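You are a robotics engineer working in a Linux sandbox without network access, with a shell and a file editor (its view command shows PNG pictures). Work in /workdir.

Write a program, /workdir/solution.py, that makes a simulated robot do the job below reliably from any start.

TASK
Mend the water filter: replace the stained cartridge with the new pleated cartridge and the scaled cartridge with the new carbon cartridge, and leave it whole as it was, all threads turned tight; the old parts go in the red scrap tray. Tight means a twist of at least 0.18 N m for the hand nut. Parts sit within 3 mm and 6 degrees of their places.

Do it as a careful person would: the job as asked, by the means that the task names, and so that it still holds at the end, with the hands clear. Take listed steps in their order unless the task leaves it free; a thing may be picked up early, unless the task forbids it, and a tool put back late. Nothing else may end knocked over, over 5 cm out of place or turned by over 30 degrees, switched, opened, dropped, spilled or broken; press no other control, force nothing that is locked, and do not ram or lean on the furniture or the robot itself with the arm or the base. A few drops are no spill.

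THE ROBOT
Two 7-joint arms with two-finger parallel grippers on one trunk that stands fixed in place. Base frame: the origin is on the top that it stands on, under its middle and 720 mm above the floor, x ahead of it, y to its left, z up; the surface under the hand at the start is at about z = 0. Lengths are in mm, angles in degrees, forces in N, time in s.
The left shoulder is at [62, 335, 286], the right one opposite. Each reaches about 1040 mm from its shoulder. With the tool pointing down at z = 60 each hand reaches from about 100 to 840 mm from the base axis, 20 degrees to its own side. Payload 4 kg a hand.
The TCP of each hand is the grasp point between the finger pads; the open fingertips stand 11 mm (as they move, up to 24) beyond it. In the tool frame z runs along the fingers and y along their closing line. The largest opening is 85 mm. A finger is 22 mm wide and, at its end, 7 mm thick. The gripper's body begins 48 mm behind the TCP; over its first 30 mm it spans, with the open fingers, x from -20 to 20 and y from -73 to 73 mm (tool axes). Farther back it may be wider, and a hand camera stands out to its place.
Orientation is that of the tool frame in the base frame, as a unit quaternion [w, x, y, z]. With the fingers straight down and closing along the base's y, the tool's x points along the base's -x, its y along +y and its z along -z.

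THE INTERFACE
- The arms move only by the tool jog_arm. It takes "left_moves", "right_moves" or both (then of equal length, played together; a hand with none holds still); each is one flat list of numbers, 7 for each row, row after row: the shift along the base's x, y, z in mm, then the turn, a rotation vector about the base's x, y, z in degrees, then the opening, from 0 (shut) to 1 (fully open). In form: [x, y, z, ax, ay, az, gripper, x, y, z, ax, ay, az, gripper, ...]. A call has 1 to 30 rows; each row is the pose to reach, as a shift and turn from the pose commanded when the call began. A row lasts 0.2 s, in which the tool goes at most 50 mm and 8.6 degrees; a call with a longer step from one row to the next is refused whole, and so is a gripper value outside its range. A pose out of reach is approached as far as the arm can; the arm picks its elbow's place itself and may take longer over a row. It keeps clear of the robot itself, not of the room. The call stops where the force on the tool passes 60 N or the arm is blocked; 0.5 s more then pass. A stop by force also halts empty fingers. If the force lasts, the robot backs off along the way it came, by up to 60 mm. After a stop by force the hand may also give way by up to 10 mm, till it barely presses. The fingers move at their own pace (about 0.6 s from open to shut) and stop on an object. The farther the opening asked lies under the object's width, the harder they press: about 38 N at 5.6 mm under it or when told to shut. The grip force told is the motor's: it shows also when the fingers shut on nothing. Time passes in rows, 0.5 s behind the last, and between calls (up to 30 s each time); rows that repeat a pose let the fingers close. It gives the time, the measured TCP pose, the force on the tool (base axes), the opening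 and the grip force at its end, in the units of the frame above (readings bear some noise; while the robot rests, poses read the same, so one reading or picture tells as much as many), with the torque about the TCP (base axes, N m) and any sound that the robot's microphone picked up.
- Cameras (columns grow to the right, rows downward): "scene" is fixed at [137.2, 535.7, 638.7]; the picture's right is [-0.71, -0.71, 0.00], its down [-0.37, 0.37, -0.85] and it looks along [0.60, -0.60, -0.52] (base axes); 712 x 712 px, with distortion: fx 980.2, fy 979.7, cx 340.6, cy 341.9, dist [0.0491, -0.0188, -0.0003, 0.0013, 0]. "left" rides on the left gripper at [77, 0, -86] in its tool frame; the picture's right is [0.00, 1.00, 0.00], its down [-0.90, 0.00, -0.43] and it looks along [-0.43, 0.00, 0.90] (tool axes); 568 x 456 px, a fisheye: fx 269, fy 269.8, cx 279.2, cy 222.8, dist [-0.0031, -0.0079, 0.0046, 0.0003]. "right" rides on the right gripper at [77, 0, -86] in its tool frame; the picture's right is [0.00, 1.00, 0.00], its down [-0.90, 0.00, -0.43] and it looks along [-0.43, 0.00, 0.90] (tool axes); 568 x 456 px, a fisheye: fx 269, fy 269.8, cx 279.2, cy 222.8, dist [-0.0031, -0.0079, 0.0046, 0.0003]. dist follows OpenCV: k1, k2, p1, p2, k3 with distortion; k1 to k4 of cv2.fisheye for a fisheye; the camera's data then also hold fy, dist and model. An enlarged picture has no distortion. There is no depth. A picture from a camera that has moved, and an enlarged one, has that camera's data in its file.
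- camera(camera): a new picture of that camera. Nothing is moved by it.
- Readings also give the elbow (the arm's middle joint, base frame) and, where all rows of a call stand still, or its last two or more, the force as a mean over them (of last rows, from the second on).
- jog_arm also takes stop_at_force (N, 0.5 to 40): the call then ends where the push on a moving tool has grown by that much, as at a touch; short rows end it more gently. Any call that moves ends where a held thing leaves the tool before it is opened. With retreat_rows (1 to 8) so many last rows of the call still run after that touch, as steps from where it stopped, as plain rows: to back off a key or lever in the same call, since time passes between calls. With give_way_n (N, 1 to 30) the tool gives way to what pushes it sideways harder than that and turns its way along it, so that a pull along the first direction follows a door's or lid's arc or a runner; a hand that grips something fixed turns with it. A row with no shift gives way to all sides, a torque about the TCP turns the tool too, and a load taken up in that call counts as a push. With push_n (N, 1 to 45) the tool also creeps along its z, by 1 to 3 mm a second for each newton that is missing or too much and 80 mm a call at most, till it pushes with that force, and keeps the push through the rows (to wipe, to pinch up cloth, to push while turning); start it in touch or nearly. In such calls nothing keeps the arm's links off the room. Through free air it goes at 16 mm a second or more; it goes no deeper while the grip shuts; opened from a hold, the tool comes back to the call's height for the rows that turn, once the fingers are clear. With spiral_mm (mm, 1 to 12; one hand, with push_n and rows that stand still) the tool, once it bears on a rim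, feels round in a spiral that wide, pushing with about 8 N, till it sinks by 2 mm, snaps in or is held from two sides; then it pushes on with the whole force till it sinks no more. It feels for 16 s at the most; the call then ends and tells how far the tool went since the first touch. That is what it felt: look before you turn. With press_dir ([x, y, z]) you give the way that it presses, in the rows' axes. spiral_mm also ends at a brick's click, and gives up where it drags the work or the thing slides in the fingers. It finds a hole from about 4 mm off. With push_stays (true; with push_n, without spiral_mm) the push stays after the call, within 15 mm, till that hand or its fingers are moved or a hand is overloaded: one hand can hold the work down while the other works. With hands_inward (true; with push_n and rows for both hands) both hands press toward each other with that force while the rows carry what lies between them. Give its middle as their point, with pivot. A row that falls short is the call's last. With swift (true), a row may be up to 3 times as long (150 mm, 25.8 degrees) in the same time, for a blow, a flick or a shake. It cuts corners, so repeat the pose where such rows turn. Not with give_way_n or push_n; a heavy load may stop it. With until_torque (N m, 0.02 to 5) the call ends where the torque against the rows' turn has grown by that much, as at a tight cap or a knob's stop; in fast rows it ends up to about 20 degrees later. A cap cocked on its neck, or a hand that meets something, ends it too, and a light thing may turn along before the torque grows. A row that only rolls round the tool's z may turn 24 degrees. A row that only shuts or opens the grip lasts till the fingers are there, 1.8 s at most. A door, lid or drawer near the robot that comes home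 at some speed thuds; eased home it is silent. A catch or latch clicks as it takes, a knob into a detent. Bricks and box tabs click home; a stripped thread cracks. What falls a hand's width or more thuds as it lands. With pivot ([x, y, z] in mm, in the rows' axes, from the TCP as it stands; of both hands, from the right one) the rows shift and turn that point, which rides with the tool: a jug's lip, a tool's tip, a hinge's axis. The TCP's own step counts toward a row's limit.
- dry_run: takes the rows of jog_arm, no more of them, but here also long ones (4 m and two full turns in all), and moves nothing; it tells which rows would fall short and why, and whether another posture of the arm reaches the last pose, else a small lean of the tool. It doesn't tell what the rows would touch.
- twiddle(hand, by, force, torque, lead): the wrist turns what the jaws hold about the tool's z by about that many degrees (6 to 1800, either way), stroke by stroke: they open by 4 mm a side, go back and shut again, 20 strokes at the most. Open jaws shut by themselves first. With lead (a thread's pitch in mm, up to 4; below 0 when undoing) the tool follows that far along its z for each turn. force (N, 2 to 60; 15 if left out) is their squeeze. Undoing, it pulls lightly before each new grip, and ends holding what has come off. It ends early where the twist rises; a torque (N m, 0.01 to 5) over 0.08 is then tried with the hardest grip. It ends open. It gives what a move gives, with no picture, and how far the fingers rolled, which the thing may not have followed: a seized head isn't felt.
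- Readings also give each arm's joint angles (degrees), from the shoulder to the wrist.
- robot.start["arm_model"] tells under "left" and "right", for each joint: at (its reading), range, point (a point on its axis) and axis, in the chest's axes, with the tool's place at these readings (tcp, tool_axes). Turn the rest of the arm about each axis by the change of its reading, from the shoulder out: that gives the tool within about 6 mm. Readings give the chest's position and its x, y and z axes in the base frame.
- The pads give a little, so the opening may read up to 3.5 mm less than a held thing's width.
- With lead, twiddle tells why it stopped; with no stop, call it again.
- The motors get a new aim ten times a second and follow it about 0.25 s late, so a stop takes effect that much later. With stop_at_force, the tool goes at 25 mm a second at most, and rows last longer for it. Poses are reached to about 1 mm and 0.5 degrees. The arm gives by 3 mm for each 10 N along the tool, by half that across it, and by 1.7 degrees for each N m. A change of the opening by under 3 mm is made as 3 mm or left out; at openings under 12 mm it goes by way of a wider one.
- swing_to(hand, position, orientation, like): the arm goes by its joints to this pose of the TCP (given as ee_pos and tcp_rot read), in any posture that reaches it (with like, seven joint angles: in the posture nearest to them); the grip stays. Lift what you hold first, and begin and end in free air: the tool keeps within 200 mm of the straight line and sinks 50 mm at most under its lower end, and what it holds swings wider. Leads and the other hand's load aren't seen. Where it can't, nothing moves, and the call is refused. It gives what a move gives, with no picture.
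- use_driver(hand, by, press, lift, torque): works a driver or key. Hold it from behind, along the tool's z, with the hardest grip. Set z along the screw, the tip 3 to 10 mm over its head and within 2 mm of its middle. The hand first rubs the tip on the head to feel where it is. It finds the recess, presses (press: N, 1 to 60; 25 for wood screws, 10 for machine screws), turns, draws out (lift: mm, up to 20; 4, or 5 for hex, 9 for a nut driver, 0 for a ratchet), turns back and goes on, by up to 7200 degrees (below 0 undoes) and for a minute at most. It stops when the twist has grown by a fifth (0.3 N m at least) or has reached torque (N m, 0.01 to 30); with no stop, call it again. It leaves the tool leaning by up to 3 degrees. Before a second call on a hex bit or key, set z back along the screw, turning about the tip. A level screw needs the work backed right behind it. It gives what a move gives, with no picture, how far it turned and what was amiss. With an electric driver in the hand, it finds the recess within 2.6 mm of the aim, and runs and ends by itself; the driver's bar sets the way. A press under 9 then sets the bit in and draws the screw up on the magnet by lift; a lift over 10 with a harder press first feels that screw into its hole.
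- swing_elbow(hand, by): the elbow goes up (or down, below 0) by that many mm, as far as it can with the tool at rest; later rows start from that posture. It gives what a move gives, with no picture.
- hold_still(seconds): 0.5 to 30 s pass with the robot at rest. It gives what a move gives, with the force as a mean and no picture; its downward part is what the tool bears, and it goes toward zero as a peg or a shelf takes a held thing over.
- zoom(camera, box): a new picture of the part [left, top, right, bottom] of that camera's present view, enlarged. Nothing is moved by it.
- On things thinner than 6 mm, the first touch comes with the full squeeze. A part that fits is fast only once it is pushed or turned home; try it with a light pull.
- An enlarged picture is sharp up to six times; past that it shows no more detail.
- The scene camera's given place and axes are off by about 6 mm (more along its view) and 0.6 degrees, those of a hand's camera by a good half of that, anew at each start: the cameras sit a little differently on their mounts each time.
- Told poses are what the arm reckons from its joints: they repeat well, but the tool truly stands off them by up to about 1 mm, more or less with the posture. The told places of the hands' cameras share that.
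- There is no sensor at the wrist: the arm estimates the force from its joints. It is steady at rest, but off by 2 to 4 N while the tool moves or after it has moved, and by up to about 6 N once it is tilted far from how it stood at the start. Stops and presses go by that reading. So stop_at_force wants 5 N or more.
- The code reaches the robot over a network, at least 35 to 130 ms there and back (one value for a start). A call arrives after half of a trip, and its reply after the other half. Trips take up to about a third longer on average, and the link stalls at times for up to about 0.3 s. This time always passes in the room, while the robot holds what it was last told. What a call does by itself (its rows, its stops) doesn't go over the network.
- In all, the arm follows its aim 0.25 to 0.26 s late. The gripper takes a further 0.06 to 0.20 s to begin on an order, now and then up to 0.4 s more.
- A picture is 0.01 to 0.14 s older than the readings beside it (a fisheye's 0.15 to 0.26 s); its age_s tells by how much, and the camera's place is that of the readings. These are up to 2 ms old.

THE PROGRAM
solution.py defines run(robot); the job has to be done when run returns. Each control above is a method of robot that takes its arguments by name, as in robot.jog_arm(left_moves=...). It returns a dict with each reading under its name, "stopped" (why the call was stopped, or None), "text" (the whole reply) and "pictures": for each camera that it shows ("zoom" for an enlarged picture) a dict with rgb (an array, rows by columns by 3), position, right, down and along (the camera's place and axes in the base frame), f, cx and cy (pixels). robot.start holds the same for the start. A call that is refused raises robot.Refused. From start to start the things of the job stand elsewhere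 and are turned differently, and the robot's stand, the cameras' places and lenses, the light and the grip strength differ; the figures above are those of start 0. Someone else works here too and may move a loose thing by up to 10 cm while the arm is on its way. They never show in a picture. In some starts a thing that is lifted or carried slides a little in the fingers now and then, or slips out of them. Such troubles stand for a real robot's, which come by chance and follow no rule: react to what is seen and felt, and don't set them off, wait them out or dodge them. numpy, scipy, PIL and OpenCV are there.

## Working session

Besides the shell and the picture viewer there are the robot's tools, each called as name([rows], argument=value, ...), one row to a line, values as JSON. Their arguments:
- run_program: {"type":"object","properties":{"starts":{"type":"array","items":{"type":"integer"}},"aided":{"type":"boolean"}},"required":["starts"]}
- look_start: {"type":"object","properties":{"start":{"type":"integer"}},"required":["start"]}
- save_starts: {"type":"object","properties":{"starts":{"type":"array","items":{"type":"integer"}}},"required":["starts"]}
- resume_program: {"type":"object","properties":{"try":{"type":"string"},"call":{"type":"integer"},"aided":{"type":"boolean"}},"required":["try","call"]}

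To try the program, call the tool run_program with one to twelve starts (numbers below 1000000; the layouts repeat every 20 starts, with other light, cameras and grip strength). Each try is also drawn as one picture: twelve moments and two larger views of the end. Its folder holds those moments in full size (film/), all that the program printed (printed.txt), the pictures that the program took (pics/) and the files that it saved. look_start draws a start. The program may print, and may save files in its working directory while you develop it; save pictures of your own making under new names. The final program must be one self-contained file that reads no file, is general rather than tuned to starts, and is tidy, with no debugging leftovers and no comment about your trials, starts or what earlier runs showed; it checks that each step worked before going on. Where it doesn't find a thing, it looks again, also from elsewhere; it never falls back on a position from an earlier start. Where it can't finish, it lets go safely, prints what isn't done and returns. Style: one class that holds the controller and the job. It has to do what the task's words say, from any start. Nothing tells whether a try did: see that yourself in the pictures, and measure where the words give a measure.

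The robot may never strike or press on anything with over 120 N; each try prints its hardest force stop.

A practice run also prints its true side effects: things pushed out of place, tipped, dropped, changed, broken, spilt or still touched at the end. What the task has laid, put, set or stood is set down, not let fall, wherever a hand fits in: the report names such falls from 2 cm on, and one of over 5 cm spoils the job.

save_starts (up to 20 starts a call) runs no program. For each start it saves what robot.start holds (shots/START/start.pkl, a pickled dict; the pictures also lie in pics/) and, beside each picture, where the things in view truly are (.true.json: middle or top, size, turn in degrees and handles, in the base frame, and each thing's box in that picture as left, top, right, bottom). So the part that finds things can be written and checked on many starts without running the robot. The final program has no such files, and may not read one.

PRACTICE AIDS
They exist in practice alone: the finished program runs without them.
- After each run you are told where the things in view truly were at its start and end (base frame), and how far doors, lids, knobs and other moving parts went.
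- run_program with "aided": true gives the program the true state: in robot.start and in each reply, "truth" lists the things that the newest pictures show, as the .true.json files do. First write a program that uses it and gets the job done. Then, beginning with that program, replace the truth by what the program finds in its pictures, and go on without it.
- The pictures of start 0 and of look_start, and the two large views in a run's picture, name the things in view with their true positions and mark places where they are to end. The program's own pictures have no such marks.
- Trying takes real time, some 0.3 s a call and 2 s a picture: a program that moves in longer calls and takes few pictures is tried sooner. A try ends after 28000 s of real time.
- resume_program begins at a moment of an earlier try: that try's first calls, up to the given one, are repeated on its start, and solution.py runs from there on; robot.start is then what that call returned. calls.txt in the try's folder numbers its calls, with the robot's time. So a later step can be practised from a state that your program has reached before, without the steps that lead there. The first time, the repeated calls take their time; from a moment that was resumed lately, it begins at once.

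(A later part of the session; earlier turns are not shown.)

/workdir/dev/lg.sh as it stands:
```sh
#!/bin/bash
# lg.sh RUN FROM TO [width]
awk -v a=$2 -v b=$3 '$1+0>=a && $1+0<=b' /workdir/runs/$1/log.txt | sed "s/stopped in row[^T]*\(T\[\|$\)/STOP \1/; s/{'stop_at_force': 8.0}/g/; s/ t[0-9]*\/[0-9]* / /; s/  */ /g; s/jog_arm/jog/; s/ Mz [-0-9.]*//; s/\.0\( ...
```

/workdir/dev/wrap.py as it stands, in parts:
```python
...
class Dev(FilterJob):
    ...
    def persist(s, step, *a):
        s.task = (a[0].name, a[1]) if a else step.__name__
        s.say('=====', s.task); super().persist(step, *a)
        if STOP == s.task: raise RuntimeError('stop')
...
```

run_program(starts=[60,61,62,63,64,65,69,72,73,75,77,78], aided=true)

```text
start 60: the program ran to its end; ended at 2223 s after 861 calls; force stops 0; side effects: none; picture: runs/026_start60/film.png
truly, at the start (base frame, mm): new pleated cartridge middle [500.0, 25.0, 32.0], turned -177.0 degrees; new carbon cartridge middle [431.0, 6.0, 32.0], turned 45.0 degrees; filter bowl middle [640.0, 15.0, 85.0], turned -180.0 degrees; sealing collar middle [640.0, 15.0, 142.0], turned 180.0 degrees; hand nut middle [640.0, 15.0, 160.0], turned -180.0 degrees; stained cartridge middle [640.0, 15.0, 62.0], turned -180.0 degrees; scaled cartridge middle [640.0, 15.0, 109.0], turned -180.0 degrees; red scrap tray top [830.0, 15.0, 12.0], turned -180.0 degrees; water filter leaflet middle [655.0, -328.0, 133.0], turned 180.0 degrees; blue work board middle [640.0, -35.0, 4.0], turned -180.0 degrees; water filter foot middle [640.0, 15.0, 90.0], turned -180.0 degrees
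truly, at the end (base frame, mm): new pleated cartridge middle [500.0, 25.0, 32.0], turned -177.0 degrees; new carbon cartridge middle [431.0, 6.0, 32.0], turned 45.0 degrees; filter bowl middle [640.0, 15.0, 84.0], turned -180.0 degrees; sealing collar middle [640.0, 15.0, 142.0], turned -180.0 degrees; hand nut middle [451.0, -98.0, 26.0], turned -94.0 degrees; stained cartridge middle [640.0, 15.0, 61.0], turned -180.0 degrees; scaled cartridge middle [640.0, 15.0, 108.0], turned -180.0 degrees; red scrap tray top [830.0, 15.0, 12.0], turned -180.0 degrees; water filter foot middle [640.0, 15.0, 90.0], turned -180.0 degrees; blue work board middle [640.0, -35.0, 4.0], turned -180.0 degrees; red scrap tray middle [830.0, 15.0, 23.0], turned -180.0 degrees; water filter leaflet middle [655.0, -328.0, 133.0], turned 180.0 degrees
DROP 82 hand nut [564. -30. 212.]
Trying again: dropped.
  at 90 hand nut board [545. -76.] [-0. -0. -1.] T [545 -77  18] 180
  at 177 hand nut board [460. -98.] [1.  0.2 0. ] T [460 -97  26] 90
  at 253 hand nut board [451. -99.] [1. 0. 0.] T [451 -99  26] 90
  at 324 hand nut board [450. -99.] [ 1. -0.  0.] T [450 -99  26] 90
  at 404 hand nut board [451. -99.] [ 1.  -0.1  0. ] T [ 451 -100   26] 90
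  at 478 hand nut board [450. -99.] [1. 0. 0.] T [450 -99  25] 90
  at 550 hand nut board [450. -99.] [ 1.  -0.1  0. ] T [451 -99  25] 90
  at 625 hand nut board [ 451. -100.] [ 1. -0.  0.] T [451 -99  25] 90
Trying again: the hand nut does not stay where it is put.
  at 707 hand nut board [451. -99.] [ 1. -0.  0.] T [452 -98  26] 90
  at 785 hand nut board [450. -99.] [ 1. -0.  0.] T [450 -99  26] 90
  at 861 hand nut board [451. -99.] [ 1. -0.  0.] T [451 -98  26] 90
Giving up: too many calls.
Not done: the stained cartridge is not in the tray; the scaled cartridge is not in the tray; the new pleated cartridge is not in its place; the new carbon cartridge is not in its place; the hand nut is not in its place; the hand nut has not been tightened.
calls 861 clock 2222.9 real 2184 twists [-0.03] presses []

start 61: the program ran to its end; ended at 1363 s after 560 calls; force stops 0; side effects: none; picture: runs/026_start61/film.png
truly, at the start (base frame, mm): new pleated cartridge middle [502.0, -4.0, 32.0], turned -5.0 degrees; new carbon cartridge middle [402.0, -26.0, 32.0], turned -124.0 degrees; filter bowl middle [640.0, 15.0, 85.0], turned -180.0 degrees; sealing collar middle [640.0, 15.0, 142.0], turned 180.0 degrees; hand nut middle [640.0, 15.0, 160.0], turned -180.0 degrees; stained cartridge middle [640.0, 15.0, 62.0], turned -180.0 degrees; scaled cartridge middle [640.0, 15.0, 109.0], turned 180.0 degrees; red scrap tray top [830.0, 15.0, 12.0], turned -180.0 degrees; water filter leaflet middle [645.0, -331.0, 133.0], turned -179.0 degrees; blue work board middle [640.0, -35.0, 4.0], turned -180.0 degrees; water filter foot middle [640.0, 15.0, 90.0], turned -180.0 degrees
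truly, at the end (base frame, mm): new pleated cartridge middle [641.0, 14.0, 62.0], turned -129.0 degrees; new carbon cartridge middle [640.0, 15.0, 109.0], turned -122.0 degrees; filter bowl middle [640.0, 15.0, 84.0], turned 165.0 degrees; sealing collar middle [640.0, 15.0, 142.0], turned 118.0 degrees; hand nut middle [640.0, 15.0, 160.0], turned 167.0 degrees; stained cartridge middle [801.0, 15.0, 35.0], turned -129.0 degrees; scaled cartridge middle [861.0, 14.0, 35.0], turned 158.0 degrees; red scrap tray top [830.0, 15.0, 12.0], turned -180.0 degrees; water filter foot middle [640.0, 15.0, 90.0], turned 180.0 degrees; blue work board middle [640.0, -35.0, 4.0], turned 180.0 degrees; red scrap tray middle [830.0, 15.0, 23.0], turned -180.0 degrees; water filter leaflet middle [645.0, -331.0, 133.0], turned -179.0 degrees
DROP 90 hand nut [579.  53. 212.]
Trying again: dropped.
  at 98 hand nut board [519.  98.] [-0. -0. -1.] T [521  97  18] 180
  at 124 hand nut board [470. -90.] [ 0.7  0.7 -0. ] T [470 -90  26] 90
  at 148 hand nut board [516.  93.] [ 0.7  0.7 -0. ] T [516  92  26] 90
DROP 272 new pleated cartridge [525.  -0. 239.]
Trying again: dropped.
  at 283 new pleated cartridge board [607.  95.] [0.1 1.  0. ] T [607  95  29] 90
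  at 303 new pleated cartridge board [561. -95.] None T [561 -96  32] 180
EXC 558 IndexError('tuple index out of range')
calls 560 clock 1362.3 real 1641 twists [-0.02, 0.26, 0.39, 0.51] presses [-0.5, -0.6, -0.6, -0.7, 0.0, -0.9]

start 62: the program ran to its end; ended at 1516 s after 626 calls; force stops 0; side effects: none; picture: runs/026_start62/film.png
truly, at the start (base frame, mm): new pleated cartridge middle [401.0, -42.0, 32.0], turned 95.0 degrees; new carbon cartridge middle [337.0, -24.0, 32.0], turned -149.0 degrees; filter bowl middle [640.0, 15.0, 85.0], turned -180.0 degrees; sealing collar middle [640.0, 15.0, 142.0], turned 180.0 degrees; hand nut middle [640.0, 15.0, 160.0], turned -180.0 degrees; stained cartridge middle [640.0, 15.0, 62.0], turned -180.0 degrees; scaled cartridge middle [640.0, 15.0, 109.0], turned 180.0 degrees; red scrap tray top [830.0, 15.0, 12.0], turned -180.0 degrees; water filter leaflet middle [640.0, -327.0, 133.0], turned 180.0 degrees; blue work board middle [640.0, -35.0, 4.0], turned -180.0 degrees; water filter foot middle [640.0, 15.0, 90.0], turned -180.0 degrees
truly, at the end (base frame, mm): new pleated cartridge middle [642.0, 16.0, 62.0], turned 158.0 degrees; new carbon cartridge middle [641.0, 15.0, 109.0], turned -156.0 degrees; filter bowl middle [641.0, 16.0, 84.0], turned 163.0 degrees; sealing collar middle [641.0, 16.0, 142.0], turned 179.0 degrees; hand nut middle [641.0, 15.0, 160.0], turned 168.0 degrees; stained cartridge middle [802.0, 15.0, 36.0], turned -129.0 degrees; scaled cartridge middle [865.0, 9.0, 36.0], turned 157.0 degrees; red scrap tray top [830.0, 15.0, 12.0], turned -180.0 degrees; water filter foot middle [641.0, 15.0, 90.0], turned 180.0 degrees; blue work board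 middle [640.0, -35.0, 4.0], turned 180.0 degrees; red scrap tray middle [830.0, 15.0, 23.0], turned -180.0 degrees; water filter leaflet middle [640.0, -327.0, 133.0], turned 180.0 degrees
DROP 86 hand nut [503. -79. 212.]
Trying again: dropped.
  at 95 hand nut board [ 399. -151.] None T [ 398 -151   26] 90
DROP 130 filter bowl [500.  50. 300.]
Trying again: dropped.
  at 140 filter bowl board [509. -30.] [ 0.1 -1.  -0. ] T [509 -30  36] 90
  at 163 filter bowl board [411.  79.] [-0.4 -0.9  0. ] T [410  79  36] 90
Trying again: the fingers did not close on the hand nut.
  at 473 hand nut board [ 396. -156.] [-0.8 -0.6  0. ] T [ 396 -156   26] 90
EXC 624 IndexError('tuple index out of range')
calls 626 clock 1516.1 real 1826 twists [-0.06, 0.3, 0.42, 0.49] presses [1.2, 0.3, 1.4, 0.8, 1.3, 0.7]

start 63: the program ran to its end; ended at 1256 s after 487 calls; force stops 0; side effects: none; picture: runs/026_start63/film.png
truly, at the start (base frame, mm): new pleated cartridge middle [356.0, -196.0, 32.0], turned 39.0 degrees; new carbon cartridge middle [280.0, -130.0, 32.0], turned 63.0 degrees; filter bowl middle [285.0, 40.0, 85.0], turned -90.0 degrees; sealing collar middle [285.0, 40.0, 142.0], turned -90.0 degrees; hand nut middle [285.0, 40.0, 160.0], turned -90.0 degrees; stained cartridge middle [285.0, 40.0, 62.0], turned -90.0 degrees; scaled cartridge middle [285.0, 40.0, 109.0], turned -90.0 degrees; red scrap tray top [285.0, 230.0, 12.0], turned -90.0 degrees; red scrap tray middle [285.0, 230.0, 23.0], turned -90.0 degrees; water filter foot middle [285.0, 40.0, 90.0], turned -90.0 degrees; blue work board middle [335.0, 40.0, 4.0], turned -90.0 degrees; water filter leaflet middle [635.0, 56.0, 133.0], turned -90.0 degrees
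truly, at the end (base frame, mm): new pleated cartridge middle [286.0, 39.0, 62.0], turned 30.0 degrees; new carbon cartridge middle [286.0, 39.0, 109.0], turned 83.0 degrees; filter bowl middle [286.0, 39.0, 84.0], turned -85.0 degrees; sealing collar middle [286.0, 39.0, 142.0], turned -100.0 degrees; hand nut middle [286.0, 40.0, 160.0], turned -154.0 degrees; stained cartridge middle [286.0, 204.0, 36.0], turned -81.0 degrees; scaled cartridge middle [286.0, 258.0, 36.0], turned -86.0 degrees; red scrap tray top [285.0, 230.0, 12.0], turned -90.0 degrees; water filter foot middle [286.0, 40.0, 90.0], turned -91.0 degrees; blue work board middle [335.0, 40.0, 4.0], turned -90.0 degrees; red scrap tray middle [285.0, 230.0, 23.0], turned -90.0 degrees; water filter leaflet middle [635.0, 56.0, 133.0], turned -90.0 degrees
DROP 103 sealing collar [420. 125. 212.]
Trying again: dropped.
DROP 122 filter bowl [268. -47. 301.]
Trying again: dropped.
  at 132 filter bowl board [ 216. -112.] [-0.7 -0.7 -0. ] T [ 214 -111   36] 90
Trying again: something is in the way of the filter bowl.
Trying again: the new carbon cartridge is not where it was.
EXC 485 IndexError('tuple index out of range')
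calls 487 clock 1255.2 real 1591 twists [-0.03, 0.33, 0.02, 0.24, 0.38, 0.38] presses [0.1, -0.2, 0.2, 0.3, 0.7, -0.3]

start 64: the program ran to its end; ended at 1323 s after 529 calls; force stops 0; side effects: none; picture: runs/026_start64/film.png
truly, at the start (base frame, mm): new pleated cartridge middle [354.0, -46.0, 32.0], turned 103.0 degrees; new carbon cartridge middle [420.0, 25.0, 32.0], turned 177.0 degrees; filter bowl middle [640.0, 15.0, 85.0], turned 180.0 degrees; sealing collar middle [640.0, 15.0, 142.0], turned 180.0 degrees; hand nut middle [640.0, 15.0, 160.0], turned -180.0 degrees; stained cartridge middle [640.0, 15.0, 62.0], turned -180.0 degrees; scaled cartridge middle [640.0, 15.0, 109.0], turned -180.0 degrees; red scrap tray top [830.0, 15.0, 12.0], turned -180.0 degrees; water filter foot middle [640.0, 15.0, 90.0], turned -180.0 degrees; blue work board middle [640.0, -35.0, 4.0], turned -180.0 degrees; water filter leaflet middle [640.0, -327.0, 133.0], turned 180.0 degrees
truly, at the end (base frame, mm): new pleated cartridge middle [641.0, 15.0, 62.0], turned 141.0 degrees; new carbon cartridge middle [641.0, 15.0, 109.0], turned 158.0 degrees; filter bowl middle [641.0, 16.0, 84.0], turned 68.0 degrees; sealing collar middle [641.0, 15.0, 142.0], turned -137.0 degrees; hand nut middle [641.0, 15.0, 160.0], turned 139.0 degrees; stained cartridge middle [801.0, 14.0, 35.0], turned 171.0 degrees; scaled cartridge middle [850.0, 23.0, 35.0], turned 159.0 degrees; red scrap tray top [830.0, 15.0, 12.0], turned -180.0 degrees; water filter foot middle [641.0, 15.0, 90.0], turned 179.0 degrees; blue work board middle [640.0, -35.0, 4.0], turned 180.0 degrees; red scrap tray middle [830.0, 15.0, 23.0], turned -180.0 degrees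; water filter leaflet middle [640.0, -327.0, 133.0], turned 180.0 degrees
DROP 105 sealing collar [ 423. -113.  212.]
Trying again: dropped.
DROP 125 filter bowl [623.  25. 301.]
Trying again: dropped.
  at 139 filter bowl board [531. 116.] [ 0.  0. -1.] T [531 117  63] 180
  at 164 filter bowl board [488.  62.] [-0.2 -1.  -0. ] T [487  62  36] 90
  at 190 filter bowl board [498.  93.] [ 0. -1. -0.] T [498  96  36] 90
EXC 527 IndexError('tuple index out of range')
calls 529 clock 1322.3 real 1583 twists [-0.02, 0.26, 0.35, 0.49] presses [-0.3, -0.4, -0.4, -0.2, 0.0, -0.4]

start 65: the program ran to its end; ended at 1420 s after 594 calls; force stops 0; side effects: none; picture: runs/026_start65/film.png
truly, at the start (base frame, mm): new pleated cartridge middle [293.0, -90.0, 32.0], turned -37.0 degrees; new carbon cartridge middle [276.0, -264.0, 32.0], turned -117.0 degrees; filter bowl middle [285.0, 40.0, 85.0], turned -90.0 degrees; sealing collar middle [285.0, 40.0, 142.0], turned -90.0 degrees; hand nut middle [285.0, 40.0, 160.0], turned -90.0 degrees; stained cartridge middle [285.0, 40.0, 62.0], turned -90.0 degrees; scaled cartridge middle [285.0, 40.0, 109.0], turned -90.0 degrees; red scrap tray top [285.0, 230.0, 12.0], turned -90.0 degrees; red scrap tray middle [285.0, 230.0, 23.0], turned -90.0 degrees; water filter foot middle [285.0, 40.0, 90.0], turned -90.0 degrees; blue work board middle [335.0, 40.0, 4.0], turned -90.0 degrees; water filter leaflet middle [635.0, 60.0, 133.0], turned -89.0 degrees
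truly, at the end (base frame, mm): new pleated cartridge middle [285.0, 39.0, 62.0], turned -29.0 degrees; new carbon cartridge middle [285.0, 38.0, 109.0], turned 142.0 degrees; filter bowl middle [285.0, 38.0, 84.0], turned -92.0 degrees; sealing collar middle [286.0, 39.0, 142.0], turned -57.0 degrees; hand nut middle [285.0, 39.0, 160.0], turned -125.0 degrees; stained cartridge middle [286.0, 203.0, 36.0], turned -82.0 degrees; scaled cartridge middle [291.0, 258.0, 36.0], turned -86.0 degrees; red scrap tray top [285.0, 230.0, 12.0], turned -90.0 degrees; water filter foot middle [285.0, 39.0, 90.0], turned -91.0 degrees; blue work board middle [335.0, 40.0, 4.0], turned -90.0 degrees; red scrap tray middle [285.0, 230.0, 23.0], turned -90.0 degrees; water filter leaflet middle [635.0, 60.0, 133.0], turned -89.0 degrees
Trying again: something is in the way of the filter bowl.
Trying again: the new carbon cartridge has slipped out of the fingers.
Trying again: the new carbon cartridge has slipped out of the fingers.
DROP 272 new carbon cartridge [300. -39. 240.]
Trying again: dropped.
  at 283 new carbon cartridge board [318. -46.] [-1.   0.1  0. ] T [318 -45  29] 90
DROP 316 new carbon cartridge [ 343. -127.  240.]
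Trying again: dropped.
  at 327 new carbon cartridge board [ 347. -172.] [-0.1  1.   0. ] T [ 348 -171   29] 90
  at 351 new carbon cartridge board [ 380. -189.] [-0.  1.  0.] T [ 380 -188   29] 90
  at 372 new carbon cartridge board [ 380. -189.] None T [ 379 -189   32] 180
EXC 592 IndexError('tuple index out of range')
calls 594 clock 1420.2 real 1677 twists [-0.02, 0.26, 0.44, 0.46] presses [-0.2, 0.1, 0.0, -0.2, 0.4, -0.2]

start 69: the program ran to its end; ended at 1498 s after 592 calls; force stops 0; side effects: none; picture: runs/026_start69/film.png
truly, at the start (base frame, mm): new pleated cartridge middle [309.0, -113.0, 32.0], turned -47.0 degrees; new carbon cartridge middle [298.0, -216.0, 32.0], turned 161.0 degrees; filter bowl middle [285.0, 40.0, 85.0], turned -90.0 degrees; sealing collar middle [285.0, 40.0, 142.0], turned -90.0 degrees; hand nut middle [285.0, 40.0, 160.0], turned -90.0 degrees; stained cartridge middle [285.0, 40.0, 62.0], turned -90.0 degrees; scaled cartridge middle [285.0, 40.0, 109.0], turned -90.0 degrees; red scrap tray top [285.0, 230.0, 12.0], turned -90.0 degrees; red scrap tray middle [285.0, 230.0, 23.0], turned -90.0 degrees; water filter foot middle [285.0, 40.0, 90.0], turned -90.0 degrees; blue work board middle [335.0, 40.0, 4.0], turned -90.0 degrees; water filter leaflet middle [627.0, 40.0, 133.0], turned -90.0 degrees
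truly, at the end (base frame, mm): new pleated cartridge middle [285.0, 40.0, 62.0], turned -37.0 degrees; new carbon cartridge middle [285.0, 40.0, 109.0], turned 145.0 degrees; filter bowl middle [285.0, 40.0, 84.0], turned -83.0 degrees; sealing collar middle [285.0, 40.0, 142.0], turned -68.0 degrees; hand nut middle [285.0, 39.0, 160.0], turned -20.0 degrees; stained cartridge middle [286.0, 205.0, 36.0], turned -83.0 degrees; scaled cartridge middle [291.0, 265.0, 36.0], turned -84.0 degrees; water filter foot middle [285.0, 39.0, 90.0], turned -89.0 degrees; blue work board middle [335.0, 40.0, 4.0], turned -90.0 degrees; red scrap tray middle [285.0, 230.0, 23.0], turned -90.0 degrees; water filter leaflet middle [627.0, 40.0, 133.0], turned -90.0 degrees
DROP 263 filter bowl [265. -11. 301.]
Trying again: dropped.
  at 273 filter bowl board [211. -79.] [-0.6 -0.8 -0. ] T [210 -80  36] 90
DROP 380 hand nut [338.   9. 211.]
Trying again: dropped.
  at 438 hand nut board [ 521. -190.] [-0. -0. -1.] T [ 522 -193   16] 158
EXC 590 IndexError('tuple index out of range')
calls 592 clock 1497.3 real 1801 twists [-0.01, 0.21, 0.34, 0.42, 0.55] presses [0.2, -0.3, -0.2, 0.1, 0.5, -0.2]

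start 72: the program ran to its end; ended at 1515 s after 755 calls; force stops 0; side effects: none; picture: runs/026_start72/film.png
truly, at the start (base frame, mm): new pleated cartridge middle [324.0, -47.0, 32.0], turned -64.0 degrees; new carbon cartridge middle [418.0, -4.0, 32.0], turned -147.0 degrees; filter bowl middle [540.0, 15.0, 85.0], turned -180.0 degrees; sealing collar middle [540.0, 15.0, 142.0], turned 180.0 degrees; hand nut middle [540.0, 15.0, 160.0], turned -180.0 degrees; stained cartridge middle [540.0, 15.0, 62.0], turned -180.0 degrees; scaled cartridge middle [540.0, 15.0, 109.0], turned 180.0 degrees; red scrap tray top [730.0, 15.0, 12.0], turned -180.0 degrees; water filter foot middle [540.0, 15.0, 90.0], turned -180.0 degrees; water filter leaflet middle [547.0, -333.0, 133.0], turned 179.0 degrees; blue work board middle [540.0, -35.0, 4.0], turned -180.0 degrees
truly, at the end (base frame, mm): new pleated cartridge middle [537.0, 16.0, 62.0], turned -23.0 degrees; new carbon cartridge middle [537.0, 16.0, 109.0], turned -147.0 degrees; filter bowl middle [537.0, 15.0, 84.0], turned -180.0 degrees; sealing collar middle [537.0, 16.0, 146.0], turned 4.0 degrees; hand nut middle [537.0, 15.0, 164.0], turned 152.0 degrees; stained cartridge middle [702.0, 14.0, 36.0], turned 172.0 degrees; scaled cartridge middle [760.0, 16.0, 36.0], turned 176.0 degrees; red scrap tray top [730.0, 15.0, 12.0], turned -180.0 degrees; water filter foot middle [537.0, 15.0, 90.0], turned -174.0 degrees; blue work board middle [540.0, -35.0, 4.0], turned 180.0 degrees; red scrap tray middle [730.0, 15.0, 23.0], turned -180.0 degrees; water filter leaflet middle [547.0, -333.0, 133.0], turned 179.0 degrees
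DROP 81 hand nut [488. -42. 212.]
Trying again: dropped.
DROP 100 sealing collar [523.  27. 213.]
Trying again: dropped.
  at 107 sealing collar board [392.  98.] None T [391  99  16] 180
Trying again: the filter bowl is not where it was.
Trying again: the hand nut sits 4 mm off its seat.
Trying again: the hand nut sits 4 mm off its seat.
Trying again: the hand nut sits 4 mm off its seat.
Trying again: the hand nut sits 3 mm off its seat.
Trying again: the hand nut sits 4 mm off its seat.
Trying again: the hand nut sits 4 mm off its seat.
Trying again: the hand nut sits 3 mm off its seat.
Trying again: the hand nut sits 4 mm off its seat.
Giving up: the hand nut sits 4 mm off its seat.
Not done: the hand nut has not been tightened.
calls 755 clock 1514.5 real 2060 twists [-0.08, 0.29, 0.32, 0.4, 0.27, 0.46, 0.54, 0.09, 0.64, 0.75, 0.36, 0.53, 0.73, 0.25, 0.63, 0.19, 0.57, 0.25, 0.72, 0.37, 0.39, 0.7, 0.29, 0.27, 0.76, 0.33, 0.4, 0.62, 0.29] presses [0.2, -0.5, 0.3, -0.3, 0.3, 3.6, 3.5, 3.7, 3.5, 3.6, 3.7, 3.5, 3.6]

start 73: the program ran to its end; ended at 1101 s after 454 calls; force stops 0; side effects: none; picture: runs/026_start73/film.png
truly, at the start (base frame, mm): new pleated cartridge middle [410.0, -41.0, 32.0], turned 74.0 degrees; new carbon cartridge middle [420.0, 25.0, 32.0], turned 177.0 degrees; filter bowl middle [640.0, 15.0, 85.0], turned 180.0 degrees; sealing collar middle [640.0, 15.0, 142.0], turned 180.0 degrees; hand nut middle [640.0, 15.0, 160.0], turned -180.0 degrees; stained cartridge middle [640.0, 15.0, 62.0], turned -180.0 degrees; scaled cartridge middle [640.0, 15.0, 109.0], turned -180.0 degrees; red scrap tray top [830.0, 15.0, 12.0], turned -180.0 degrees; water filter foot middle [640.0, 15.0, 90.0], turned -180.0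 degrees; water filter leaflet middle [640.0, -327.0, 133.0], turned 180.0 degrees
truly, at the end (base frame, mm): new pleated cartridge middle [642.0, 14.0, 62.0], turned 61.0 degrees; new carbon cartridge middle [642.0, 14.0, 109.0], turned 158.0 degrees; filter bowl middle [641.0, 14.0, 84.0], turned 179.0 degrees; sealing collar middle [641.0, 14.0, 142.0], turned -74.0 degrees; hand nut middle [641.0, 14.0, 160.0], turned 171.0 degrees; stained cartridge middle [801.0, 14.0, 36.0], turned -130.0 degrees; scaled cartridge middle [865.0, 15.0, 36.0], turned 158.0 degrees; red scrap tray top [830.0, 15.0, 12.0], turned 180.0 degrees; water filter foot middle [641.0, 14.0, 90.0], turned 179.0 degrees; blue work board middle [640.0, -35.0, 4.0], turned 180.0 degrees; red scrap tray middle [830.0, 15.0, 23.0], turned 180.0 degrees; water filter leaflet middle [640.0, -327.0, 133.0], turned 180.0 degrees
Trying again: the sealing collar has slipped out of the fingers.
EXC 452 IndexError('tuple index out of range')
calls 454 clock 1101.0 real 1407 twists [-0.02, 0.3, 0.4, 0.57] presses [0.0, -0.1, 0.2, -0.1, 0.6, -0.2]

start 75: the program ran to its end; ended at 1775 s after 817 calls; force stops 0; side effects: none; picture: runs/026_start75/film.png
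truly, at the start (base frame, mm): new pleated cartridge middle [367.0, -192.0, 32.0], turned -170.0 degrees; new carbon cartridge middle [284.0, -96.0, 32.0], turned -123.0 degrees; filter bowl middle [285.0, 40.0, 85.0], turned -90.0 degrees; sealing collar middle [285.0, 40.0, 142.0], turned -90.0 degrees; hand nut middle [285.0, 40.0, 160.0], turned -90.0 degrees; stained cartridge middle [285.0, 40.0, 62.0], turned -90.0 degrees; scaled cartridge middle [285.0, 40.0, 109.0], turned -90.0 degrees; red scrap tray top [285.0, 230.0, 12.0], turned -90.0 degrees; water filter leaflet middle [627.0, 40.0, 133.0], turned -90.0 degrees; red scrap tray middle [285.0, 230.0, 23.0], turned -90.0 degrees; water filter foot middle [285.0, 40.0, 90.0], turned -90.0 degrees; blue work board middle [335.0, 40.0, 4.0], turned -90.0 degrees
truly, at the end (base frame, mm): new pleated cartridge middle [367.0, -192.0, 32.0], turned -170.0 degrees; new carbon cartridge middle [284.0, -96.0, 31.0], turned -123.0 degrees; filter bowl middle [285.0, 39.0, 84.0], turned -90.0 degrees; sealing collar middle [286.0, 39.0, 142.0], turned -90.0 degrees; hand nut middle [419.0, 126.0, 25.0], turned -104.0 degrees; stained cartridge middle [285.0, 39.0, 61.0], turned -90.0 degrees; scaled cartridge middle [285.0, 39.0, 108.0], turned -90.0 degrees; red scrap tray top [285.0, 230.0, 12.0], turned -90.0 degrees; red scrap tray middle [285.0, 230.0, 23.0], turned -90.0 degrees; water filter foot middle [285.0, 40.0, 90.0], turned -90.0 degrees; blue work board middle [335.0, 40.0, 4.0], turned -90.0 degrees; water filter leaflet middle [627.0, 40.0, 133.0], turned -90.0 degrees
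[399. -38. 212.]
Trying again: dropped.
  at 94 hand nut board [375. -37.] [-1.   0.1  0. ] T [374 -36  26] 90
  at 120 hand nut board [421. -56.] [-1.   0.3 -0. ] T [420 -55  26] 90
  at 143 hand nut board [420. 125.] [-1.   0.3 -0. ] T [419 126  25] 90
  at 168 hand nut board [420. 124.] [-1.   0.2 -0. ] T [419 125  26] 90
  at 196 hand nut board [420. 126.] [-1.   0.3 -0. ] T [419 127  26] 90
  at 219 hand nut board [421. 126.] [-1.   0.3 -0. ] T [421 127  25] 90
  at 242 hand nut board [420. 126.] [-1.   0.3 -0. ] T [420 126  25] 90
  at 270 hand nut board [422. 125.] [-1.   0.3 -0. ] T [421 126  25] 90
Trying again: the hand nut does not stay where it is put.
  at 298 hand nut board [422. 125.] [-1.   0.3 -0. ] T [420 126  25] 90
  at 323 hand nut board [420. 125.] [-1.   0.3 -0. ] T [419 126  25] 90
  at 348 hand nut board [421. 126.] [-1.   0.3 -0. ] T [420 126  25] 90
  at 374 hand nut board [420. 126.] [-1.   0.3 -0. ] T [419 127  25] 90
  at 400 hand nut board [421. 126.] [-1.   0.3 -0. ] T [420 126  26] 90
  at 425 hand nut board [421. 125.] [-1.   0.3 -0. ] T [420 126  25] 90
  at 449 hand nut board [420. 125.] [-1.   0.3  0. ] T [419 126  25] 90
Trying again: the hand nut does not stay where it is put.
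  at 474 hand nut board [421. 125.] [-1.   0.3 -0. ] T [420 126  26] 90
  at 500 hand nut board [421. 126.] [-1.   0.3 -0. ] T [420 126  25] 90
  at 524 hand nut board [421. 125.] [-1.   0.3 -0. ] T [420 126  25] 90
  at 547 hand nut board [420. 126.] [-1.   0.3  0. ] T [419 126  26] 90
  at 571 hand nut board [421. 125.] [-1.   0.3 -0. ] T [420 126  26] 90
  at 597 hand nut board [421. 126.] [-1.   0.3 -0. ] T [420 127  25] 90
  at 624 hand nut board [421. 126.] [-1.   0.3 -0. ] T [420 126  25] 90
Trying again: the hand nut does not stay where it is put.
  at 713 hand nut board [421. 125.] [-1.   0.3  0. ] T [420 126  25] 90
  at 738 hand nut board [422. -39.] [-0.7  0.7 -0. ] T [421 -38  26] 90
  at 765 hand nut board [420. 125.] [-1.   0.3 -0. ] T [420 126  25] 90
  at 788 hand nut board [422. 125.] [-1.   0.3 -0. ] T [420 126  25] 90
  at 817 hand nut board [420. 126.] [-1.   0.3 -0. ] T [419 126  25] 90
Giving up: too many calls.
Not done: the stained cartridge is not in the tray; the scaled cartridge is not in the tray; the new pleated cartridge is not in its place; the new carbon cartridge is not in its place; the hand nut is not in its place; the hand nut has not been tightened.
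calls 817 clock 1775.2 real 1877 twists [-0.03] presses []

start 77: the program ran to its end; ended at 551 s after 198 calls; force stops 0; side effects: wf bowl is still touched; picture: runs/026_start77/film.png
truly, at the start (base frame, mm): new pleated cartridge middle [282.0, -253.0, 32.0], turned 152.0 degrees; new carbon cartridge middle [275.0, -96.0, 32.0], turned -121.0 degrees; filter bowl middle [285.0, 40.0, 85.0], turned -90.0 degrees; sealing collar middle [285.0, 40.0, 142.0], turned -90.0 degrees; hand nut middle [285.0, 40.0, 160.0], turned -90.0 degrees; stained cartridge middle [285.0, 40.0, 62.0], turned -90.0 degrees; scaled cartridge middle [285.0, 40.0, 109.0], turned -90.0 degrees; red scrap tray top [285.0, 230.0, 12.0], turned -90.0 degrees; water filter leaflet middle [636.0, 158.0, 133.0], turned -89.0 degrees; red scrap tray middle [285.0, 230.0, 23.0], turned -90.0 degrees; water filter foot middle [285.0, 40.0, 90.0], turned -90.0 degrees; blue work board middle [335.0, 40.0, 4.0], turned -90.0 degrees
truly, at the end (base frame, mm): new pleated cartridge middle [282.0, -253.0, 32.0], turned 152.0 degrees; new carbon cartridge middle [275.0, -96.0, 32.0], turned -121.0 degrees; filter bowl middle [71.0, -34.0, 28.0], turned -20.0 degrees; sealing collar middle [422.0, 125.0, 16.0], turned -52.0 degrees; hand nut middle [406.0, -70.0, 18.0], turned -63.0 degrees; stained cartridge middle [285.0, 40.0, 62.0], turned -90.0 degrees; scaled cartridge middle [285.0, 40.0, 109.0], turned -90.0 degrees; red scrap tray top [285.0, 230.0, 12.0], turned -90.0 degrees; water filter foot middle [285.0, 39.0, 90.0], turned -90.0 degrees; red scrap tray middle [285.0, 230.0, 23.0], turned -90.0 degrees; blue work board middle [335.0, 40.0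, 4.0], turned -90.0 degrees
DROP 130 filter bowl [267.  -8. 301.]
Trying again: dropped.
  at 198 filter bowl board [ 70. -32.] [-0.4 -0.9 -0. ] T [ 71 -34  28] 90
Giving up: there is no clear way to bring the filter bowl to the board.
Not done: the stained cartridge is not in the tray; the scaled cartridge is not in the tray; the new pleated cartridge is not in its place; the new carbon cartridge is not in its place; the hand nut is not in its place; the sealing collar is not in its place; the filter bowl is not in its place; the hand nut has not been tightened.
calls 198 clock 551.3 real 828 twists [-0.06] presses []

start 78: the program ran to its end; ended at 1270 s after 500 calls; force stops 0; side effects: none; picture: runs/026_start78/film.png
truly, at the start (base frame, mm): new pleated cartridge middle [295.0, -166.0, 32.0], turned -30.0 degrees; new carbon cartridge middle [304.0, -236.0, 32.0], turned -143.0 degrees; filter bowl middle [285.0, 40.0, 85.0], turned -90.0 degrees; sealing collar middle [285.0, 40.0, 142.0], turned -90.0 degrees; hand nut middle [285.0, 40.0, 160.0], turned -90.0 degrees; stained cartridge middle [285.0, 40.0, 62.0], turned -90.0 degrees; scaled cartridge middle [285.0, 40.0, 109.0], turned -90.0 degrees; red scrap tray top [285.0, 230.0, 12.0], turned -90.0 degrees; red scrap tray middle [285.0, 230.0, 23.0], turned -90.0 degrees; water filter leaflet middle [632.0, 47.0, 133.0], turned -89.0 degrees; water filter foot middle [285.0, 40.0, 90.0], turned -90.0 degrees; blue work board middle [335.0, 40.0, 4.0], turned -90.0 degrees
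truly, at the end (base frame, mm): new pleated cartridge middle [285.0, 39.0, 62.0], turned -21.0 degrees; new carbon cartridge middle [287.0, 39.0, 109.0], turned -160.0 degrees; filter bowl middle [286.0, 39.0, 84.0], turned -58.0 degrees; sealing collar middle [286.0, 39.0, 142.0], turned -57.0 degrees; hand nut middle [286.0, 39.0, 160.0], turned -141.0 degrees; stained cartridge middle [287.0, 203.0, 36.0], turned -80.0 degrees; scaled cartridge middle [287.0, 261.0, 36.0], turned -85.0 degrees; water filter foot middle [286.0, 39.0, 90.0], turned -91.0 degrees; blue work board middle [335.0, 40.0, 4.0], turned -90.0 degrees; red scrap tray middle [285.0, 230.0, 23.0], turned -90.0 degrees; water filter leaflet middle [632.0, 47.0, 133.0], turned -89.0 degrees
DROP 102 sealing collar [398. 112. 211.]
Trying again: dropped.
DROP 122 filter bowl [ 217. -198.  301.]
Trying again: dropped.
  at 138 filter bowl board [ 337. -196.] [ 0.8  0.1 -0.6] T [ 336 -195   61] 125
  at 164 filter bowl board [214. -83.] [0.9 0.3 0. ] T [213 -82  36] 90
EXC 498 IndexError('tuple index out of range')
calls 500 clock 1270.0 real 1581 twists [-0.03, 0.25, 0.36, 0.29, 0.47] presses [0.1, -0.2, 0.1, -0.2, 0.5, -0.3]
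```

```bash
cd /workdir && sed -i "s/s.task = (a\[0\].name, a\[1\]) if a else step.__name__/s.task = (a[0].name, *a[1:]) if a else step.__name__/" dev/wrap.py; dev/lg.sh 026_start75 143 168 150 | grep -v "MEASURE\|SEARCH" | sed 's/ F \[[^]]*\]//' | head -34; echo; dev/lg.sh 026_start60 177 253 120 | grep "GUESS\|FALLEN" | cut -c1-100 | head -8; grep -B3 "LOCATED hand nut" runs/026_start62/log.txt | head -4 | cut -c1-150;  grep -B3 "LOCATED sealing" runs/026_start72/log.txt | head -4 | cut -c1-150
```

```text
143 FALLEN hand nut [420.12 125.48 25.26] [-0.97 0.26 -0. ] sc 0.38 T[419, 126] z[0, 51] tilt90 yaw-104.0
143 LOCATED hand nut board [420.12 125.48] 8.0 [-0.97 0.26 -0. ] T[419, 126] z[0, 51] tilt90 yaw-104.0
144 jog [293.9 196.6 299.8] h-29 t19.9 op 51.5 J [ 29 -20 0 125 0 55 0] 
145 swing_to [420. 125.4 270.1] h-15 t-0.1 op 51.5 J [ 29 16 0 93 0 71 -15] 
146 jog g [420.1 125.1 99.2] h-15 t0.2 op 51.5 J [ 28 29 -1 109 0 41 -14] 
147 jog [419.7 126. 88.7] h-15 t0.1 op 51.5 J [ 29 30 0 110 1 40 -15] 
148 jog [420.5 125.9 89.1] h-15 t0.1 op 51.5 J [ 29 30 0 110 1 40 -15] 
149 jog [419.8 125.7 89.8] h-15 t-0.4 op 51.5 J [ 28 31 -1 110 0 40 -14] 
150 jog g [420.6 125.3 29.3] h-15 t-0.4 op 51.5 J [ 29 38 0 112 1 31 -15] 
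151 jog [420.2 125.5 29.4] h-15 t0.2 op 51.5 J [ 29 38 0 112 1 30 -15] 
152 jog [420.2 125.5 29.5] h-15 t0.2 op 34.7 J [ 29 38 0 112 1 30 -15] 
153 jog [420. 125.3 211.6] h-15 t0.2 op 34.7 J [ 29 19 -1 100 0 61 -15] T[419, 126] z[182, 233] tilt90 yaw-104.0
154 jog [421.6 126.4 211.3] h-14 t-0.4 op 34.7 J [ 28 20 -1 100 0 61 -15] T[420, 127] z[182, 233] tilt89 yaw-103.0
155 jog [420.2 126.2 89.5] h-14 t-0.4 op 34.7 J [ 29 31 -1 110 1 40 -16] T[419, 127] z[60, 111] tilt89 yaw-103.0
156 jog g [421. 125.6 39.8] h-14 t-0.2 op 34.7 J [ 29 36 -1 112 1 32 -16] T[419, 126] z[10, 61] tilt89 yaw-103.0
157 jog g [421.3 125.2 29.4] h-14 t-0.4 op 34.7 J [ 29 38 -1 112 1 31 -16] STOP T[420, 126] z[0, 51] tilt89 yaw-103.0
158 jog [421.3 125.3 32.5] h-14 t-0.4 op 34.7 J [ 29 38 -1 112 1 31 -16] T[420, 126] z[3, 54] tilt90 yaw-103.0
159 jog g [421.5 125. 29.4] h-14 t-0.4 op 34.7 J [ 28 38 -1 112 0 31 -16] STOP T[420, 125] z[0, 51] tilt89 yaw-103.0
160 jog [420.3 125.5 29.4] h-14 t-0.4 op 51.5 J [ 28 38 -1 112 0 30 -16] 
161 jog [421.1 125.5 67.2] h-14 t-0.4 op 51.5 J [ 29 33 -1 110 1 37 -16] 
162 jog [421.2 125.8 271. ] h-14 t-0.4 op 51.5 J [ 28 16 -1 92 0 72 -16] 
163 swing_to [342. 169. 300.5] h-29 t10.0 op 51.5 J [ 26 -4 -3 111 0 63 0] 
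164 GUESS 20 hand nut [421.07 123.95 24.17] [-0.97 0.22 -0.03] sc 0.45 T[419, 125] z[1, 52] tilt90 yaw-103.0
165 swing_to [490.4 123.2 299.8] h0 t-19.8 op 51.5 J [ 21 38 0 54 -7 106 -22] 
167 swing_to [293.2 195.5 299.6] h-30 t19.7 op 51.5 J [ 28 -20 -1 125 0 55 1] 
168 FALLEN hand nut [420.47 124.21 24.93] [-0.97 0.25 -0.01] sc 0.39 T[419, 125] z[1, 52] tilt90 yaw-103.0
168 LOCATED hand nut board [420.47 124.21] 8.0 [-0.97 0.25 -0.01] T[419, 125] z[1, 52] tilt90 yaw-103.0

177 FALLEN hand nut [ 462. -223.39 17.96] [ 0.02 -1. -0. ] sc 0.20 T[460, -97] z[4, 48] tilt90 yaw-7
197 GUESS 45 hand nut [455.85 -99.4 30.25] [-1. 0.01 -0.06] sc 0.35 T[451, -99] z[4, 48] tilt90 yaw-
201 FALLEN hand nut [450.69 -99.23 27.83] [1. 0. 0.03] sc 0.34 T[451, -99] z[4, 48] tilt90 yaw-91.0
209 GUESS 51 hand nut [295.18 124.81 26.13] [ 1. -0. -0.04] sc 0.29 T[451, -99] z[4, 48] tilt90 yaw-
213 FALLEN hand nut [294.6 126.18 22.19] [ 1. -0.04 -0.04] sc 0.17 T[451, -99] z[4, 48] tilt90 yaw-9
215 GUESS 54 hand nut [ 291.41 -125.46 25.23] [1. 0.07 0.06] sc 0.28 T[451, -99] z[4, 48] tilt90 yaw
219 FALLEN hand nut [ 292.66 -119.81 20.35] [1. 0.07 0.06] sc 0.17 T[451, -99] z[4, 48] tilt90 yaw-9
219 GUESS 54 hand nut [ 291.5 -157.01 22.93] [ 1. -0. 0.08] sc 0.27 T[451, -99] z[4, 48] tilt90 yaw-
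95 SEARCH 11 17.7 [ 398.96 -151.49] sc 0.60
95 MEASURE [17.  26.8] guess [ 399.  -151.5] xy [ 398.62 -151.27] r 16.79 sup 0.43 sc 0.57
95 MEASURE [ 8.7 27.5] guess [ 398.6 -151.3] None
95 LOCATED hand nut board [ 398.62 -151.27] 8.0 None T[398.0, -151.0] z[2.0, 50.0] tilt90 yaw122.0
107 SEARCH 14 20.0 [393.55  96.83] sc 0.71
107 MEASURE [20.  22.3] guess [393.5  96.8] xy [392.32  97.6 ] r 19.84 sup 0.46 sc 0.70
107 MEASURE [11. 23.] guess [392.3  97.6] None
107 LOCATED sealing collar board [392.32  97.6 ] 8.0 None T[391.0, 99.0] z[8.0, 23.0] tilt180 yaw-13.0
```

```bash
cd /workdir && for r in 63 65; do n=$(grep "RECOVER" runs/026_start$r/log.txt | awk '{print $1}' | tr '\n' ' '); echo $r $n; done; dev/lg.sh 026_start65 119 134 170 | grep -v "MEASURE\|SEARCH"| sed 's/ J \[[^]]*\]//'
```

```text
63 105 124 146 245
65 128 235 254 274 318
119 jog [284.5 39.1 201.9] h-142 t40.3 F [-2, -2.3, 5.6] op 72.5 
120 jog g [284.2 38.7 117.4] h-142 t39.9 F [-1.8, -2, 4.9] op 72.5 
121 jog [284.5 38.7 116.6] h-143 t40.3 F [-3.3, -2.5, 6] op 72.5 
122 jog [284.4 38.7 116.6] h-143 t40.3 F [-3.3, -2.8, 6.1] op 55.2 
123 jog [284.5 39.6 301. ] h-142 t40.2 F [-1.6, -0.6, 2.7] op 54.9 T[285, 40] z[190, 300] tilt0 yaw-91.0
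124 jog [ 210.4 -175.5 301.2] h-148 t40.2 F [-2.4, -2, 2] op 54.9 T[211, -175] z[190, 300] tilt1 yaw-96.0
125 jog [ 211. -173.2 156.7] h-148 t40.2 F [-1.3, -2.2, 3.6] op 54.9 T[212, -173] z[46, 156] tilt1 yaw-96.0
126 jog g [ 211.5 -174.2 119.1] h-148 t40.1 F [-3.4, -1.8, 6.2] op 54.9 STOP T[212, -174] z[8, 118] tilt1 yaw-96.0
127 jog [ 211.5 -174. 121.7] h-148 t40.1 F [-1.5, -1.1, 2.7] op 54.9 T[212, -174] z[11, 121] tilt1 yaw-96.0
128 jog g [ 211.4 -174.5 118.6] h-148 t40.1 F [-0.1, -3.5, 5.2] op 54.9 STOP T[213, -174] z[8, 118] tilt1 yaw-96.0
128 RECOVER
129 jog [ 211.3 -173.7 301. ] h-148 t40.1 F [-2.9, -1.9, 1.7] op 54.9 T[213, -173] z[190, 300] tilt1 yaw-96.0
130 jog [ 210.7 -114.3 301.2] h-146 t39.8 F [-1.5, -3.7, 1.5] op 54.9 T[212, -114] z[190, 300] tilt1 yaw-94.0
131 jog [ 211.5 -113.2 156.7] h-146 t39.8 F [-3.3, -3.6, 1.8] op 54.9 T[213, -113] z[46, 156] tilt1 yaw-94.0
132 jog g [ 210.1 -114.1 118.7] h-146 t39.8 F [-2.3, -2.3, 4.4] op 54.9 STOP T[211, -114] z[8, 118] tilt1 yaw-94.0
133 jog [ 211.3 -114.6 121.5] h-146 t39.8 F [-2.5, -1.9, 3.6] op 54.9 T[213, -114] z[11, 121] tilt1 yaw-94.0
134 jog g [ 210.8 -114.4 118.8] h-146 t39.8 F [-1.5, -2.2, 4.6] op 54.9 STOP T[212, -114] z[8, 118] tilt1 yaw-94.0
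```

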